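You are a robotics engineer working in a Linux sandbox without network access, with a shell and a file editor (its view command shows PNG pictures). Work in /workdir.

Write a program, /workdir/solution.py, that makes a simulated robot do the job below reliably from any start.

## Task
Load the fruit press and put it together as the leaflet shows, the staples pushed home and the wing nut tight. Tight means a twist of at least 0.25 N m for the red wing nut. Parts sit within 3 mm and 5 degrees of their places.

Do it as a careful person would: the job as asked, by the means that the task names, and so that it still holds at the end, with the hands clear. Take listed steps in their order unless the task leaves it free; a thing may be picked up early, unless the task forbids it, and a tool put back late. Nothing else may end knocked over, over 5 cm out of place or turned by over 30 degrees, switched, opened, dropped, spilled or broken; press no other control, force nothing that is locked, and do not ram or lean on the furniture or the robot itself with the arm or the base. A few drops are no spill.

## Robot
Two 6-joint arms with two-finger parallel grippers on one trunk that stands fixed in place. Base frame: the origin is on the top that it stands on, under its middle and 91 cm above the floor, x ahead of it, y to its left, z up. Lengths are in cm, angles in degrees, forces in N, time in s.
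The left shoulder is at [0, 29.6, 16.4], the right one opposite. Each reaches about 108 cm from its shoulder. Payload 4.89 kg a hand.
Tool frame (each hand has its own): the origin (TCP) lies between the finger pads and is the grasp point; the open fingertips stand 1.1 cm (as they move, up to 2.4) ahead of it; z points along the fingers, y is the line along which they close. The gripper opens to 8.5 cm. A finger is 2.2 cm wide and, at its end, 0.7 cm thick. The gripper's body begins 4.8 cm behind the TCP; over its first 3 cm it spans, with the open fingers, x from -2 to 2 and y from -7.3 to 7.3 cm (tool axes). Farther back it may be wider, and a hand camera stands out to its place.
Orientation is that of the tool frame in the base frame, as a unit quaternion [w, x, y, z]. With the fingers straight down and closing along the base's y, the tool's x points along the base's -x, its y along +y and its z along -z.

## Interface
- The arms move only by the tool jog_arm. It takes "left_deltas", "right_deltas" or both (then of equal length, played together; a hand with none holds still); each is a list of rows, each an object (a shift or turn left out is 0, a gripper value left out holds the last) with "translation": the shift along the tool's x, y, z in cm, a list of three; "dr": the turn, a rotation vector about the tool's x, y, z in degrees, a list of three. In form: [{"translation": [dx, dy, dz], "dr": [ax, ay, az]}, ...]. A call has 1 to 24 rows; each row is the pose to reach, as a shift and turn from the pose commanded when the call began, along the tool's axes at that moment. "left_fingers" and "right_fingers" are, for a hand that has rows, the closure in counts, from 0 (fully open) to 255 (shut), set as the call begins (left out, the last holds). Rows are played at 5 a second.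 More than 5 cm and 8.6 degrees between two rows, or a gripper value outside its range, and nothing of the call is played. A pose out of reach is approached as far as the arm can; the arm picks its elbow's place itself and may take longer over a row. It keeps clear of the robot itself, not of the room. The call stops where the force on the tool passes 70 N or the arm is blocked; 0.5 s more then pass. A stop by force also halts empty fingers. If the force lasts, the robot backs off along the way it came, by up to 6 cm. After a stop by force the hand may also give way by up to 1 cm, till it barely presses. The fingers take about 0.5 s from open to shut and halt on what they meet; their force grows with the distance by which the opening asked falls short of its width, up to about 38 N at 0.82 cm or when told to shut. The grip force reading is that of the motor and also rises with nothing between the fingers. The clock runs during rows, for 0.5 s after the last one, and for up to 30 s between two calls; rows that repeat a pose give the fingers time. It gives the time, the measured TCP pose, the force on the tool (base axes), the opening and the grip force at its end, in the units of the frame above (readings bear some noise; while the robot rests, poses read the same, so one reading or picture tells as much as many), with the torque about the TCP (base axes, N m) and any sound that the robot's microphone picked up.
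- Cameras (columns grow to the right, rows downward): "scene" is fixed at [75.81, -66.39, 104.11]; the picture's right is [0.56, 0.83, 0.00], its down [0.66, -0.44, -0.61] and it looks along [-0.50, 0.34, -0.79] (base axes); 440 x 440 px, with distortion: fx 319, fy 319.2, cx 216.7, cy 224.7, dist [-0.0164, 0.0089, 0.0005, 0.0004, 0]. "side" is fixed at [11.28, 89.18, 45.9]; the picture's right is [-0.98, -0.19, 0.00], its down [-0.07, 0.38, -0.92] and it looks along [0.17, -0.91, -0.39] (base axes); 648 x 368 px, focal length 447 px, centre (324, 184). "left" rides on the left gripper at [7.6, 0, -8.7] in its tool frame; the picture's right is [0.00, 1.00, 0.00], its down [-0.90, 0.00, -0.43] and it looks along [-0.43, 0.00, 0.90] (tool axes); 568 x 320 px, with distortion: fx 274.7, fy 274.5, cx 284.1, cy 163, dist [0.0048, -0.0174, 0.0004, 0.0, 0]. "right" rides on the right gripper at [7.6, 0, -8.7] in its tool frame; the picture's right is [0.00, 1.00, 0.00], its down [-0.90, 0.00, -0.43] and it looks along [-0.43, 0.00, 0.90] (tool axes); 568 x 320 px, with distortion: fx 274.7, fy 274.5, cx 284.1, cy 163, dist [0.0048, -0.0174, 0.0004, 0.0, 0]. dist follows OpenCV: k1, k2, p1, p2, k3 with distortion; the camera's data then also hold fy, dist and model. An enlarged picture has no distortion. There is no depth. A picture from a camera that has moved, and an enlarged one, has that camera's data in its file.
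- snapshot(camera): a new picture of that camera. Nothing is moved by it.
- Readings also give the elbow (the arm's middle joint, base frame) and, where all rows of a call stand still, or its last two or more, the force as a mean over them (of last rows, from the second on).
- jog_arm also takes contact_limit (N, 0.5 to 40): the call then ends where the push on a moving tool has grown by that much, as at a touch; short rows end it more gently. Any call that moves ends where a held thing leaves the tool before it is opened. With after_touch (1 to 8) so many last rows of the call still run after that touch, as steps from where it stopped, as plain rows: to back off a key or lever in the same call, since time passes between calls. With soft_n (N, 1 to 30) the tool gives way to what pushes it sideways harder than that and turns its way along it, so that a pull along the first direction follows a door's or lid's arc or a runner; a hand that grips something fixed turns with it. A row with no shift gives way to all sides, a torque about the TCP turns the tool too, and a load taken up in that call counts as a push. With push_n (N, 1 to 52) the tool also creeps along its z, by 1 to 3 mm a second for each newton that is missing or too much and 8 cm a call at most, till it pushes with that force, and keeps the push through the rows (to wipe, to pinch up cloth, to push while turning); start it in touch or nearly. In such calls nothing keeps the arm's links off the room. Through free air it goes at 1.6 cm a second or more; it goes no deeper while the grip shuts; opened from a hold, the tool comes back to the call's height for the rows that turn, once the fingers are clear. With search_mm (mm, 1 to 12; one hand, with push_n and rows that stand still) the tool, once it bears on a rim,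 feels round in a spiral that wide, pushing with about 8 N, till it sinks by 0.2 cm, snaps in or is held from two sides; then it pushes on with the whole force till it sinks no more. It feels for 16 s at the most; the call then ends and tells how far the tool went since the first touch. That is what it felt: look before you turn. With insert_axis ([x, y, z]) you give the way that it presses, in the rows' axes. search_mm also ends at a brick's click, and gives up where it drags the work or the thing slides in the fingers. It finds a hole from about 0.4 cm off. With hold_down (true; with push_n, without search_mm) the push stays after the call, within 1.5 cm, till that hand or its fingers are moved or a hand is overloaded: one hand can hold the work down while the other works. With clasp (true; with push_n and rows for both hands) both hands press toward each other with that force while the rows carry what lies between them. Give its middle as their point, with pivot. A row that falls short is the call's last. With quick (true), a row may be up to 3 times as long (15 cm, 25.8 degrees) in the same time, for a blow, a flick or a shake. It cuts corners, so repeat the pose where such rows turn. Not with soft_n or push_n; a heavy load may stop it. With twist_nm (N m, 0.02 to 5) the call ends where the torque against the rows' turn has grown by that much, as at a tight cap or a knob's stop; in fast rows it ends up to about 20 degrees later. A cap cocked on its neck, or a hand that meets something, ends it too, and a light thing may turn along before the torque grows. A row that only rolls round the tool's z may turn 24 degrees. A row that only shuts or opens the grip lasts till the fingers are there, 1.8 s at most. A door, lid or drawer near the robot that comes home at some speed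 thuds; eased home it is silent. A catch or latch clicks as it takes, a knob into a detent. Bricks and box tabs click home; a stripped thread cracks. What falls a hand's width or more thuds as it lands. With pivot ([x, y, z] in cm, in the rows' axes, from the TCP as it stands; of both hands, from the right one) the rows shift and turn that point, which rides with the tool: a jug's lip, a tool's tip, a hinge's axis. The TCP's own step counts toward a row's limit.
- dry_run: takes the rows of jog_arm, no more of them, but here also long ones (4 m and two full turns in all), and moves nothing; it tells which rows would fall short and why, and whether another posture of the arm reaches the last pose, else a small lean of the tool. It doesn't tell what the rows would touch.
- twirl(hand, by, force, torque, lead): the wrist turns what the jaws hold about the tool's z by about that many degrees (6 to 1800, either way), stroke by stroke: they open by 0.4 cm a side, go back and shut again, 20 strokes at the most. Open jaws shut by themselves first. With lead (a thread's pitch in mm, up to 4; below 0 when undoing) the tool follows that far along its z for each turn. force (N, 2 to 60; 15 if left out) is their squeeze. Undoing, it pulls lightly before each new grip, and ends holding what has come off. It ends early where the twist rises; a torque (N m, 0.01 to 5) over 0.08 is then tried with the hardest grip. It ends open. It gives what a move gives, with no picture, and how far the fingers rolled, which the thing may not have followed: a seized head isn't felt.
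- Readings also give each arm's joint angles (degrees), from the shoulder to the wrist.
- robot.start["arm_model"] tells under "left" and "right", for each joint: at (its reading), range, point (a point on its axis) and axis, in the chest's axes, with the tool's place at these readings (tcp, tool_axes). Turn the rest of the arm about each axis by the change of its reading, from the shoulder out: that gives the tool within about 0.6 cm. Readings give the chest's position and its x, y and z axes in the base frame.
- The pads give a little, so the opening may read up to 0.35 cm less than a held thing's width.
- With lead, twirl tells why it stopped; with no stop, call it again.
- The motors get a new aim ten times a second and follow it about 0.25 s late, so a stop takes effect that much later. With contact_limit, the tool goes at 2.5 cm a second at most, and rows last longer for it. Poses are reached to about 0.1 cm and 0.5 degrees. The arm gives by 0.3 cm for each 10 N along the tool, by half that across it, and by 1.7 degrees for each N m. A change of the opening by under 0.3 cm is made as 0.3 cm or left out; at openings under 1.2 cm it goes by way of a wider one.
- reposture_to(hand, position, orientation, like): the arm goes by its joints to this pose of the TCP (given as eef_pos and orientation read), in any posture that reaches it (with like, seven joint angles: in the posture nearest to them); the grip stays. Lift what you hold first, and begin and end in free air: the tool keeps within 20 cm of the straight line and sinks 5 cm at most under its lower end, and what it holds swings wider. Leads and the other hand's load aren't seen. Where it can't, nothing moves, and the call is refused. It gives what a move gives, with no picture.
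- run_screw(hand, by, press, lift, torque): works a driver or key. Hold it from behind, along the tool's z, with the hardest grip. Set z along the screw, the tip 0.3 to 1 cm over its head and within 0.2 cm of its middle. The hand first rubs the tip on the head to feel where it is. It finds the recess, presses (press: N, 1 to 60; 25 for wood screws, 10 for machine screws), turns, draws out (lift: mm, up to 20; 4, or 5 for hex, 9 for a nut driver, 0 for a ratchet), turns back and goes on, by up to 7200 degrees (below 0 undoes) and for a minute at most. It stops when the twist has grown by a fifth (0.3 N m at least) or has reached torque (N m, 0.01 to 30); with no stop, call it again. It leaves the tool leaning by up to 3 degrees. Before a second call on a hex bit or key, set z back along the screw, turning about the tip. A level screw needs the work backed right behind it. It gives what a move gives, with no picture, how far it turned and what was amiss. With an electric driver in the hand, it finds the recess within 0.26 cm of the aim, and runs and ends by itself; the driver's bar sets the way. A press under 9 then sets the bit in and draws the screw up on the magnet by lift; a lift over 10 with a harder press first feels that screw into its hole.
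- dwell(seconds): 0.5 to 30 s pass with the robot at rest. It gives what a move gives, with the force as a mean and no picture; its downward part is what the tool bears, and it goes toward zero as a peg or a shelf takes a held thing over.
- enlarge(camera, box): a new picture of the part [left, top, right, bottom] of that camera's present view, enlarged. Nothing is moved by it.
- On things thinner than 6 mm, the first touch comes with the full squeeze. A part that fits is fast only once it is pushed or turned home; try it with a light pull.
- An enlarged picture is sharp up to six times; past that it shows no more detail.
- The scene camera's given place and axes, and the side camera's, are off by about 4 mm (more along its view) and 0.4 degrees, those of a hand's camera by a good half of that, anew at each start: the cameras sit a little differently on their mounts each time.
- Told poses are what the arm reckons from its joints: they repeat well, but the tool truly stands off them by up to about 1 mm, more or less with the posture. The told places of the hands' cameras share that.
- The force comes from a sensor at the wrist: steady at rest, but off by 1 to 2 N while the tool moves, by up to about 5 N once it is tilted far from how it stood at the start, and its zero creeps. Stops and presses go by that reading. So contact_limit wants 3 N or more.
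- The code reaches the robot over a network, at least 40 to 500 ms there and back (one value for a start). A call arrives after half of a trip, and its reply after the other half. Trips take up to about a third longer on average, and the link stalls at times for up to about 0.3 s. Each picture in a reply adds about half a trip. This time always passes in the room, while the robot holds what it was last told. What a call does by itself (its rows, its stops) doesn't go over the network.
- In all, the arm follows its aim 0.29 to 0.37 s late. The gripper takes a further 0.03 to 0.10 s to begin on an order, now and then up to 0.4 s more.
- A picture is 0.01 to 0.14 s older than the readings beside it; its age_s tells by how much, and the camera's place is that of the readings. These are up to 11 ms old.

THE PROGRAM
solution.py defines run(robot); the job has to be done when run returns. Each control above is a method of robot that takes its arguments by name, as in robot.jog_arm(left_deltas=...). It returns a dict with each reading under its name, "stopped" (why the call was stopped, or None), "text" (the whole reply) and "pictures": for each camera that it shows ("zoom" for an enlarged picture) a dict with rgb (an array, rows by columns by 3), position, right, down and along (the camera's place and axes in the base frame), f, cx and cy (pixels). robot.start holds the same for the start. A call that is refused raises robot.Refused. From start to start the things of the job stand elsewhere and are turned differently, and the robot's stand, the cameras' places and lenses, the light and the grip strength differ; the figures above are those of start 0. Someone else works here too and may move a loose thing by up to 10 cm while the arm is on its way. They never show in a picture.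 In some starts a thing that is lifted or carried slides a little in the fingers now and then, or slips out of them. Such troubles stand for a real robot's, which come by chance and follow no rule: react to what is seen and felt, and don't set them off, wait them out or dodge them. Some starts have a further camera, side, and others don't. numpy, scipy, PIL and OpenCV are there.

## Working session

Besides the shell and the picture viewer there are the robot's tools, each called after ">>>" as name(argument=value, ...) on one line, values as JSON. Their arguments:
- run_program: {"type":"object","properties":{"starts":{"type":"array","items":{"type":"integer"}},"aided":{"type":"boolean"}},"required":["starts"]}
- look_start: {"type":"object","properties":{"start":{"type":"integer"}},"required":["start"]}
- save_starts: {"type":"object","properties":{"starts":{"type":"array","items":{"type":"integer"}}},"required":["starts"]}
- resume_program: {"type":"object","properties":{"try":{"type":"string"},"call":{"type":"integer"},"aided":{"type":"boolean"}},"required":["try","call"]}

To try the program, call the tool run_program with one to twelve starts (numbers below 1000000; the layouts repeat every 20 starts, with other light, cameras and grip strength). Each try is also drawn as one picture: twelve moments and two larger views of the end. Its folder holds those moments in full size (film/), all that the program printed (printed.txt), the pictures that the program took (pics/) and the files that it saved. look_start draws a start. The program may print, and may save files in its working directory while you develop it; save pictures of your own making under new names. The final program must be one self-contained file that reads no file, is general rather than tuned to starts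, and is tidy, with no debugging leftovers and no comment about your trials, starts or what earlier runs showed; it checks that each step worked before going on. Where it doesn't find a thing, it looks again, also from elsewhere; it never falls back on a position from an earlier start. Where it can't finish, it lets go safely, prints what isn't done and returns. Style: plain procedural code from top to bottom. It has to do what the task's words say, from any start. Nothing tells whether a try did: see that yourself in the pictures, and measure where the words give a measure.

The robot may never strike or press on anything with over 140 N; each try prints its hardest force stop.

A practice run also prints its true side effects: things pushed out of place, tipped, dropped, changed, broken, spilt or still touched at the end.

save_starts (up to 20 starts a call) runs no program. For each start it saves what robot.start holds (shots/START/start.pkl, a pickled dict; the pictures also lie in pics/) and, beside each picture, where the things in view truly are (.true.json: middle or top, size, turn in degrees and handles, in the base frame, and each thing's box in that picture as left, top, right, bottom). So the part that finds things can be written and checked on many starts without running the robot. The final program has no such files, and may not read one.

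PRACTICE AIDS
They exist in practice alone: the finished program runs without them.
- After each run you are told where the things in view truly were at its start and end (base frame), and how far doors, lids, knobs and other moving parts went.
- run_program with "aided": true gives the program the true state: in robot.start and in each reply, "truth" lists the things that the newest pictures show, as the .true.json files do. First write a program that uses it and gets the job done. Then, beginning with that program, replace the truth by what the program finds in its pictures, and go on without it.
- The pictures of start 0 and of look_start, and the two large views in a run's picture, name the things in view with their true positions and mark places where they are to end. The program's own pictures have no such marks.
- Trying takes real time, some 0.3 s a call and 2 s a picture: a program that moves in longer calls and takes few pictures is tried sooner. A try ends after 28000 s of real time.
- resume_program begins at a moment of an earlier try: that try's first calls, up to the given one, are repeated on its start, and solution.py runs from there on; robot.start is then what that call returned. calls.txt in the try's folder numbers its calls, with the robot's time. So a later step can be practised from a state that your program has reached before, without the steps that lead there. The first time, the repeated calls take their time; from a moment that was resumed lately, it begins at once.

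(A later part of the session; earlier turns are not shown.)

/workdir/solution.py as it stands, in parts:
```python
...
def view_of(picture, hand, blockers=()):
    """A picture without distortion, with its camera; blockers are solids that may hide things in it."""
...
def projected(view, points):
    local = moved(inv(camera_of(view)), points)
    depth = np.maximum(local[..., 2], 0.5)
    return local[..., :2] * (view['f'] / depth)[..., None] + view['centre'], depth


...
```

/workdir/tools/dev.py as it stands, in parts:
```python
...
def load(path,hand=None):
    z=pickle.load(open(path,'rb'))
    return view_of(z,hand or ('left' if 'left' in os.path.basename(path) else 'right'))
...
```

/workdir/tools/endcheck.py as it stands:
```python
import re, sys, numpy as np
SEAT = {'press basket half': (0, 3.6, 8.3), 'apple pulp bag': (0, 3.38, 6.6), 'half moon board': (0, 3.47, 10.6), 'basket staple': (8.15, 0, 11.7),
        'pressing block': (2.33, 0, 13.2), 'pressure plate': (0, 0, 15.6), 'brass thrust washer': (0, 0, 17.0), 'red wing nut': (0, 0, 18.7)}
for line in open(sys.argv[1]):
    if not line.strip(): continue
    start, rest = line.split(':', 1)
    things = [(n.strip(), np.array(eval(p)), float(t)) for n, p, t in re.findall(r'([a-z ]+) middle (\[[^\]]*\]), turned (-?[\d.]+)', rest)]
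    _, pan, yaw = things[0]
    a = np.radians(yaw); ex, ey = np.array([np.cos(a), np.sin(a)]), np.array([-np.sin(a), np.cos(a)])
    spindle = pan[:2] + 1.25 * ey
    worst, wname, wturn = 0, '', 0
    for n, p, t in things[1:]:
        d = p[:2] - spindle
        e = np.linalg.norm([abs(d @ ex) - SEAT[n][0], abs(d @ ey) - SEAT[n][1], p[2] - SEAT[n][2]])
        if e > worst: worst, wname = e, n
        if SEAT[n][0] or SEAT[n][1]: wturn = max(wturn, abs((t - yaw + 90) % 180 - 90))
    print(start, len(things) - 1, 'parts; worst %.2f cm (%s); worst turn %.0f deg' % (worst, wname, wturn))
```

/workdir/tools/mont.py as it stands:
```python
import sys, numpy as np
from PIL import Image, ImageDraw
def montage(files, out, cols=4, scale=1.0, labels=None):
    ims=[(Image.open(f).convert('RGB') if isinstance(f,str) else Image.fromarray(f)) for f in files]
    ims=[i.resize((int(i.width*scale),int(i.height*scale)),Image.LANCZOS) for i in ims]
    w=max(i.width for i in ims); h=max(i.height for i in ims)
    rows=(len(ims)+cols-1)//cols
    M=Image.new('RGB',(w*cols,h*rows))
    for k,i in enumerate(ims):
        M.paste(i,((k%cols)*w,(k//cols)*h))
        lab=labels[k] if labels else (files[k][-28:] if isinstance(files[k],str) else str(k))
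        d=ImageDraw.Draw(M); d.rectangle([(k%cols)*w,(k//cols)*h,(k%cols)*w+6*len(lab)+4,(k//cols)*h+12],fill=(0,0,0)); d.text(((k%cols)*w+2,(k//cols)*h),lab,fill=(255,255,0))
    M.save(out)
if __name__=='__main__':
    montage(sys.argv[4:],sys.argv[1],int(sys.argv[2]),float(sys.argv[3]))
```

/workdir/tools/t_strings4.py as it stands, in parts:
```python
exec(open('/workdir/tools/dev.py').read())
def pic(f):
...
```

```bash
cd /workdir && cmp solution.py /tmp/solution_039.py && cmp solution.py runs/039_start180/solution.py && echo same; cat > v/ends039.txt <<'EOF'
180: fruit press pan middle [37.4, -0.8, 9.5], turned -88.0 degrees; press basket half middle [42.3, -0.7, 8.3], turned -88.0 degrees; basket staple middle [38.4, 7.4, 11.7], turned -89.0 degrees; apple pulp bag middle [41.9, -0.7, 6.6], turned -88.0 degrees; half moon board middle [42.1, -0.6, 10.6], turned -89.0 degrees; pressing block middle [38.5, 1.6, 13.2], turned -88.0 degrees; press basket half middle [35.1, -0.8, 8.3], turned 92.0 degrees; basket staple middle [39.0, -8.9, 11.7], turned 92.0 degrees; half moon board middle [35.1, -0.9, 10.6], turned 92.0 degrees; pressing block middle [38.7, -3.0, 13.2], turned -89.0 degrees; pressure plate middle [38.6, -0.8, 15.6], turned -141.0 degrees; brass thrust washer middle [38.6, -0.8, 17.0], turned 54.0 degrees; red wing nut middle [38.6, -0.8, 18.7], turned 5.0 degrees
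181: fruit press pan middle [37.7, 0.3, 9.5], turned -89.0 degrees; press basket half middle [35.3, 0.3, 8.3], turned 91.0 degrees; basket staple middle [39.0, -7.8, 11.7], turned -89.0 degrees; apple pulp bag middle [35.6, 0.3, 6.6], turned 91.0 degrees; half moon board middle [35.5, 0.3, 10.6], turned 91.0 degrees; pressing block middle [38.9, 2.6, 13.2], turned 91.0 degrees; press basket half middle [42.5, 0.4, 8.3], turned -89.0 degrees; basket staple middle [38.9, 8.4, 11.7], turned 91.0 degrees; half moon board middle [42.4, 0.5, 10.6], turned -89.0 degrees; pressing block middle [39.0, -2.0, 13.2], turned -88.0 degrees; pressure plate middle [39.0, 0.4, 15.6], turned -156.0 degrees; brass thrust washer middle [38.9, 0.4, 17.0], turned -123.0 degrees; red wing nut middle [39.0, 0.3, 18.7], turned -25.0 degrees
182: fruit press pan middle [37.7, 2.1, 9.5], turned -92.0 degrees; press basket half middle [35.4, 2.2, 8.3], turned 88.0 degrees; basket staple middle [39.3, 10.2, 11.7], turned -91.0 degrees; apple pulp bag middle [35.5, 2.2, 6.6], turned 88.0 degrees; half moon board middle [42.3, 2.0, 10.6], turned -92.0 degrees; pressing block middle [38.8, -0.2, 13.2], turned 89.0 degrees; press basket half middle [42.6, 1.9, 8.3], turned -92.0 degrees; basket staple middle [38.6, -6.0, 11.7], turned -91.0 degrees; apple pulp bag middle [42.2, 2.0, 6.6], turned -91.0 degrees; half moon board middle [35.4, 2.1, 10.6], turned 89.0 degrees; pressing block middle [38.9, 4.3, 13.2], turned -91.0 degrees; pressure plate middle [38.9, 2.0, 15.6], turned -140.0 degrees; brass thrust washer middle [38.9, 2.0, 17.0], turned -58.0 degrees; red wing nut middle [38.9, 2.1, 18.7], turned -2.0 degrees
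183: fruit press pan middle [37.2, -0.9, 9.5], turned -91.0 degrees; press basket half middle [34.9, -0.9, 8.3], turned 89.0 degrees; basket staple middle [38.7, 7.2, 11.7], turned 88.0 degrees; apple pulp bag middle [41.8, -1.0, 6.6], turned -91.0 degrees; half moon board middle [35.0, -0.8, 10.6], turned 89.0 degrees; pressing block middle [38.4, -3.3, 13.2], turned -91.0 degrees; press basket half middle [42.0, -1.1, 8.3], turned -91.0 degrees; basket staple middle [38.3, -9.1, 11.7], turned 88.0 degrees; apple pulp bag middle [35.1, -0.9, 6.6], turned 89.0 degrees; half moon board middle [41.8, -1.0, 10.6], turned -91.0 degrees; pressing block middle [38.5, 1.4, 13.2], turned -91.0 degrees; pressure plate middle [38.5, -0.8, 15.6], turned 101.0 degrees; brass thrust washer middle [38.5, -1.0, 17.0], turned 120.0 degrees; red wing nut middle [38.4, -0.9, 18.7], turned 151.0 degrees
192: fruit press pan middle [35.0, -1.5, 9.5], turned -90.0 degrees; press basket half middle [32.6, -1.5, 8.3], turned 90.0 degrees; basket staple middle [36.2, -9.6, 11.7], turned -90.0 degrees; apple pulp bag middle [32.8, -1.5, 6.6], turned 90.0 degrees; half moon board middle [32.8, -1.5, 10.6], turned 90.0 degrees; pressing block middle [36.2, -3.8, 13.2], turned -90.0 degrees; press basket half middle [39.8, -1.5, 8.3], turned -91.0 degrees; basket staple middle [36.3, 6.6, 11.7], turned -90.0 degrees; apple pulp bag middle [39.5, -1.4, 6.6], turned -90.0 degrees; half moon board middle [39.7, -1.6, 10.6], turned -90.0 degrees; pressing block middle [36.3, 0.9, 13.2], turned 90.0 degrees; pressure plate middle [36.3, -1.4, 15.6], turned 33.0 degrees; brass thrust washer middle [36.2, -1.5, 17.0], turned -177.0 degrees; red wing nut middle [36.2, -1.5, 18.7], turned -88.0 degrees
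187: fruit press pan middle [32.3, -3.6, 9.5], turned -95.0 degrees; press basket half middle [37.1, -4.0, 8.3], turned -94.0 degrees; basket staple middle [32.8, -11.9, 11.7], turned -95.0 degrees; apple pulp bag middle [36.9, -4.0, 6.6], turned -95.0 degrees; half moon board middle [37.0, -4.1, 10.6], turned -95.0 degrees; pressing block middle [33.6, -1.5, 13.2], turned 87.0 degrees; press basket half middle [29.9, -3.5, 8.3], turned 86.0 degrees; basket staple middle [34.2, 4.3, 11.7], turned -94.0 degrees; apple pulp bag middle [30.3, -3.4, 6.6], turned 86.0 degrees; half moon board middle [30.0, -3.6, 10.6], turned 86.0 degrees; pressing block middle [33.4, -6.1, 13.2], turned 87.0 degrees; pressure plate middle [33.5, -3.8, 15.6], turned 41.0 degrees; brass thrust washer middle [33.5, -3.8, 17.0], turned 24.0 degrees; red wing nut middle [33.5, -3.7, 18.7], turned -65.0 degrees
EOF
python3 tools/endcheck.py v/ends039.txt
```

```text
same
180 12 parts; worst 0.14 cm (apple pulp bag); worst turn 1 deg
181 12 parts; worst 0.12 cm (half moon board); worst turn 1 deg
182 13 parts; worst 0.16 cm (pressing block); worst turn 1 deg
183 13 parts; worst 0.13 cm (pressure plate); worst turn 1 deg
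192 13 parts; worst 0.16 cm (apple pulp bag); worst turn 1 deg
187 13 parts; worst 0.21 cm (half moon board); worst turn 2 deg
```

```bash
cd /workdir && stat -c '%y %n' solution.py runs/039_start*/film.png | cut -c1-19,36-; python3 - <<'EOF'
import glob,os,json,cv2,numpy as np
exec(open('/workdir/tools/dev.py').read())
rows=[]
for run,pan in (('039_start180',(38.65,-0.76)),('039_start181',(38.95,0.32))):
    L=[]
    for f in sorted(glob.glob(f'runs/{run}/pics/*_zoom.png'),key=lambda f:int(os.path.basename(f).split('_')[0])):
        k=int(os.path.basename(f).split('_')[0]); d=json.load(open(f[:-4]+'.json')); d['rgb']=np.zeros((320,568,3),np.uint8); v=view_of(d,'right')
        px,depth=projected(v,np.array([*pan,8.0]))
        if 150<k<300 and norm(px-(284,160))<120: L.append(f)
    L=[L[i] for i in np.linspace(0,len(L)-1,10).astype(int)]
    ims=[]
    for f in L:
        im=cv2.resize((255*(cv2.imread(f)/255.)**0.7).astype(np.uint8)[::-1,::-1],(284,160),interpolation=cv2.INTER_AREA)
        cv2.putText(im,run[-3:]+' '+os.path.basename(f)[:3],(3,14),0,0.5,(255,255,0),1,cv2.LINE_AA); ims.append(im)
    rows+=[np.hstack(ims[:5]),np.hstack(ims[5:])]
ims=[]
for s in (180,181,182,183,192,187):
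    f=max(glob.glob(f'runs/039_start{s}/pics/*_zoom.png'),key=lambda f:int(os.path.basename(f).split('_')[0]))
    im=cv2.resize((255*(cv2.imread(f)/255.)**0.7).astype(np.uint8)[::-1,::-1],(236,133),interpolation=cv2.INTER_AREA)
    cv2.putText(im,'%d end'%s,(3,14),0,0.5,(255,255,0),1,cv2.LINE_AA); ims.append(im)
rows.append(np.pad(np.hstack(ims),((0,0),(0,4),(0,0))))
cv2.imwrite('v/a.png',np.vstack(rows))
EOF
```

```text
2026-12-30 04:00:23 solution.py
1970-01-01 00:00:00 runs/039_start180/film.png
1970-01-01 00:00:00 runs/039_start181/film.png
1970-01-01 00:00:00 runs/039_start182/film.png
1970-01-01 00:00:00 runs/039_start183/film.png
1970-01-01 00:00:00 runs/039_start187/film.png
1970-01-01 00:00:00 runs/039_start192/film.png
```

View /workdir/v/a.png

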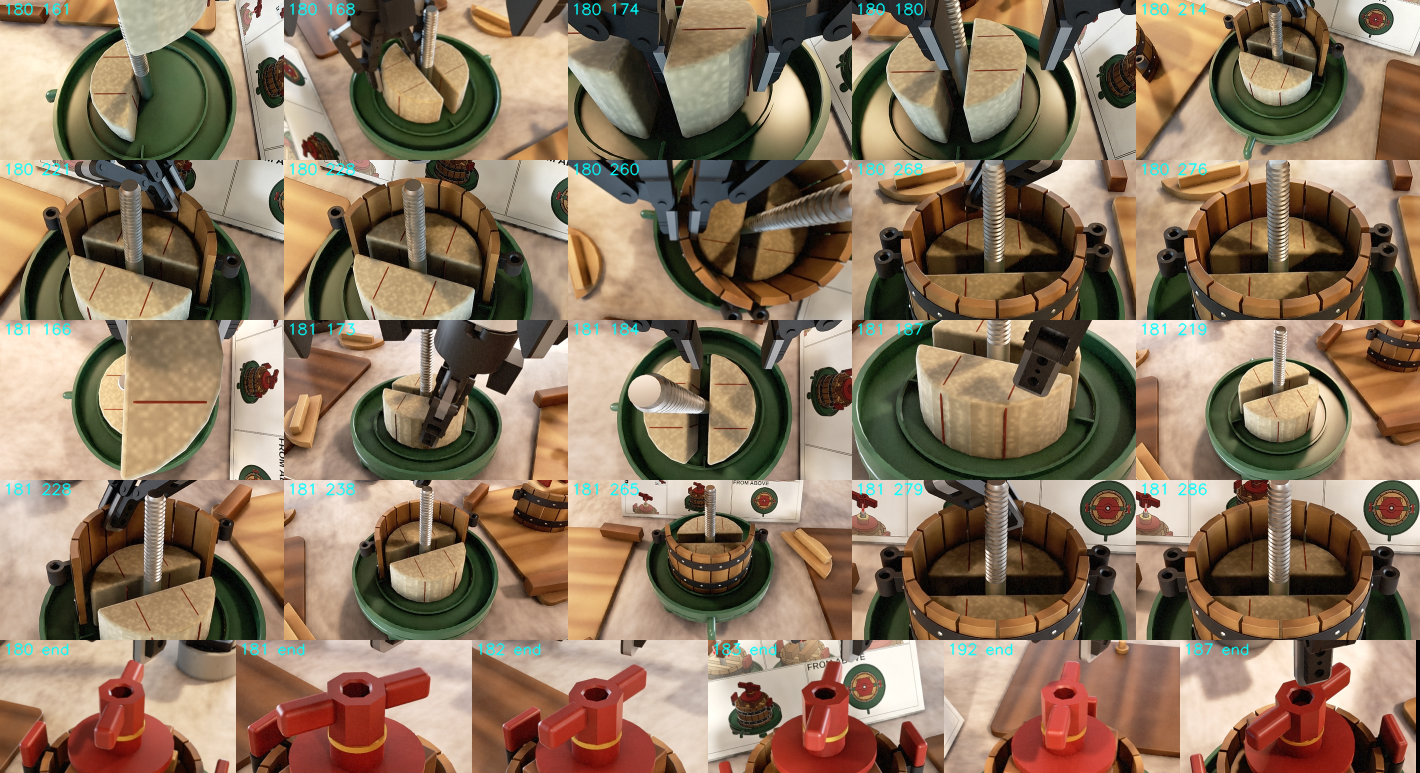

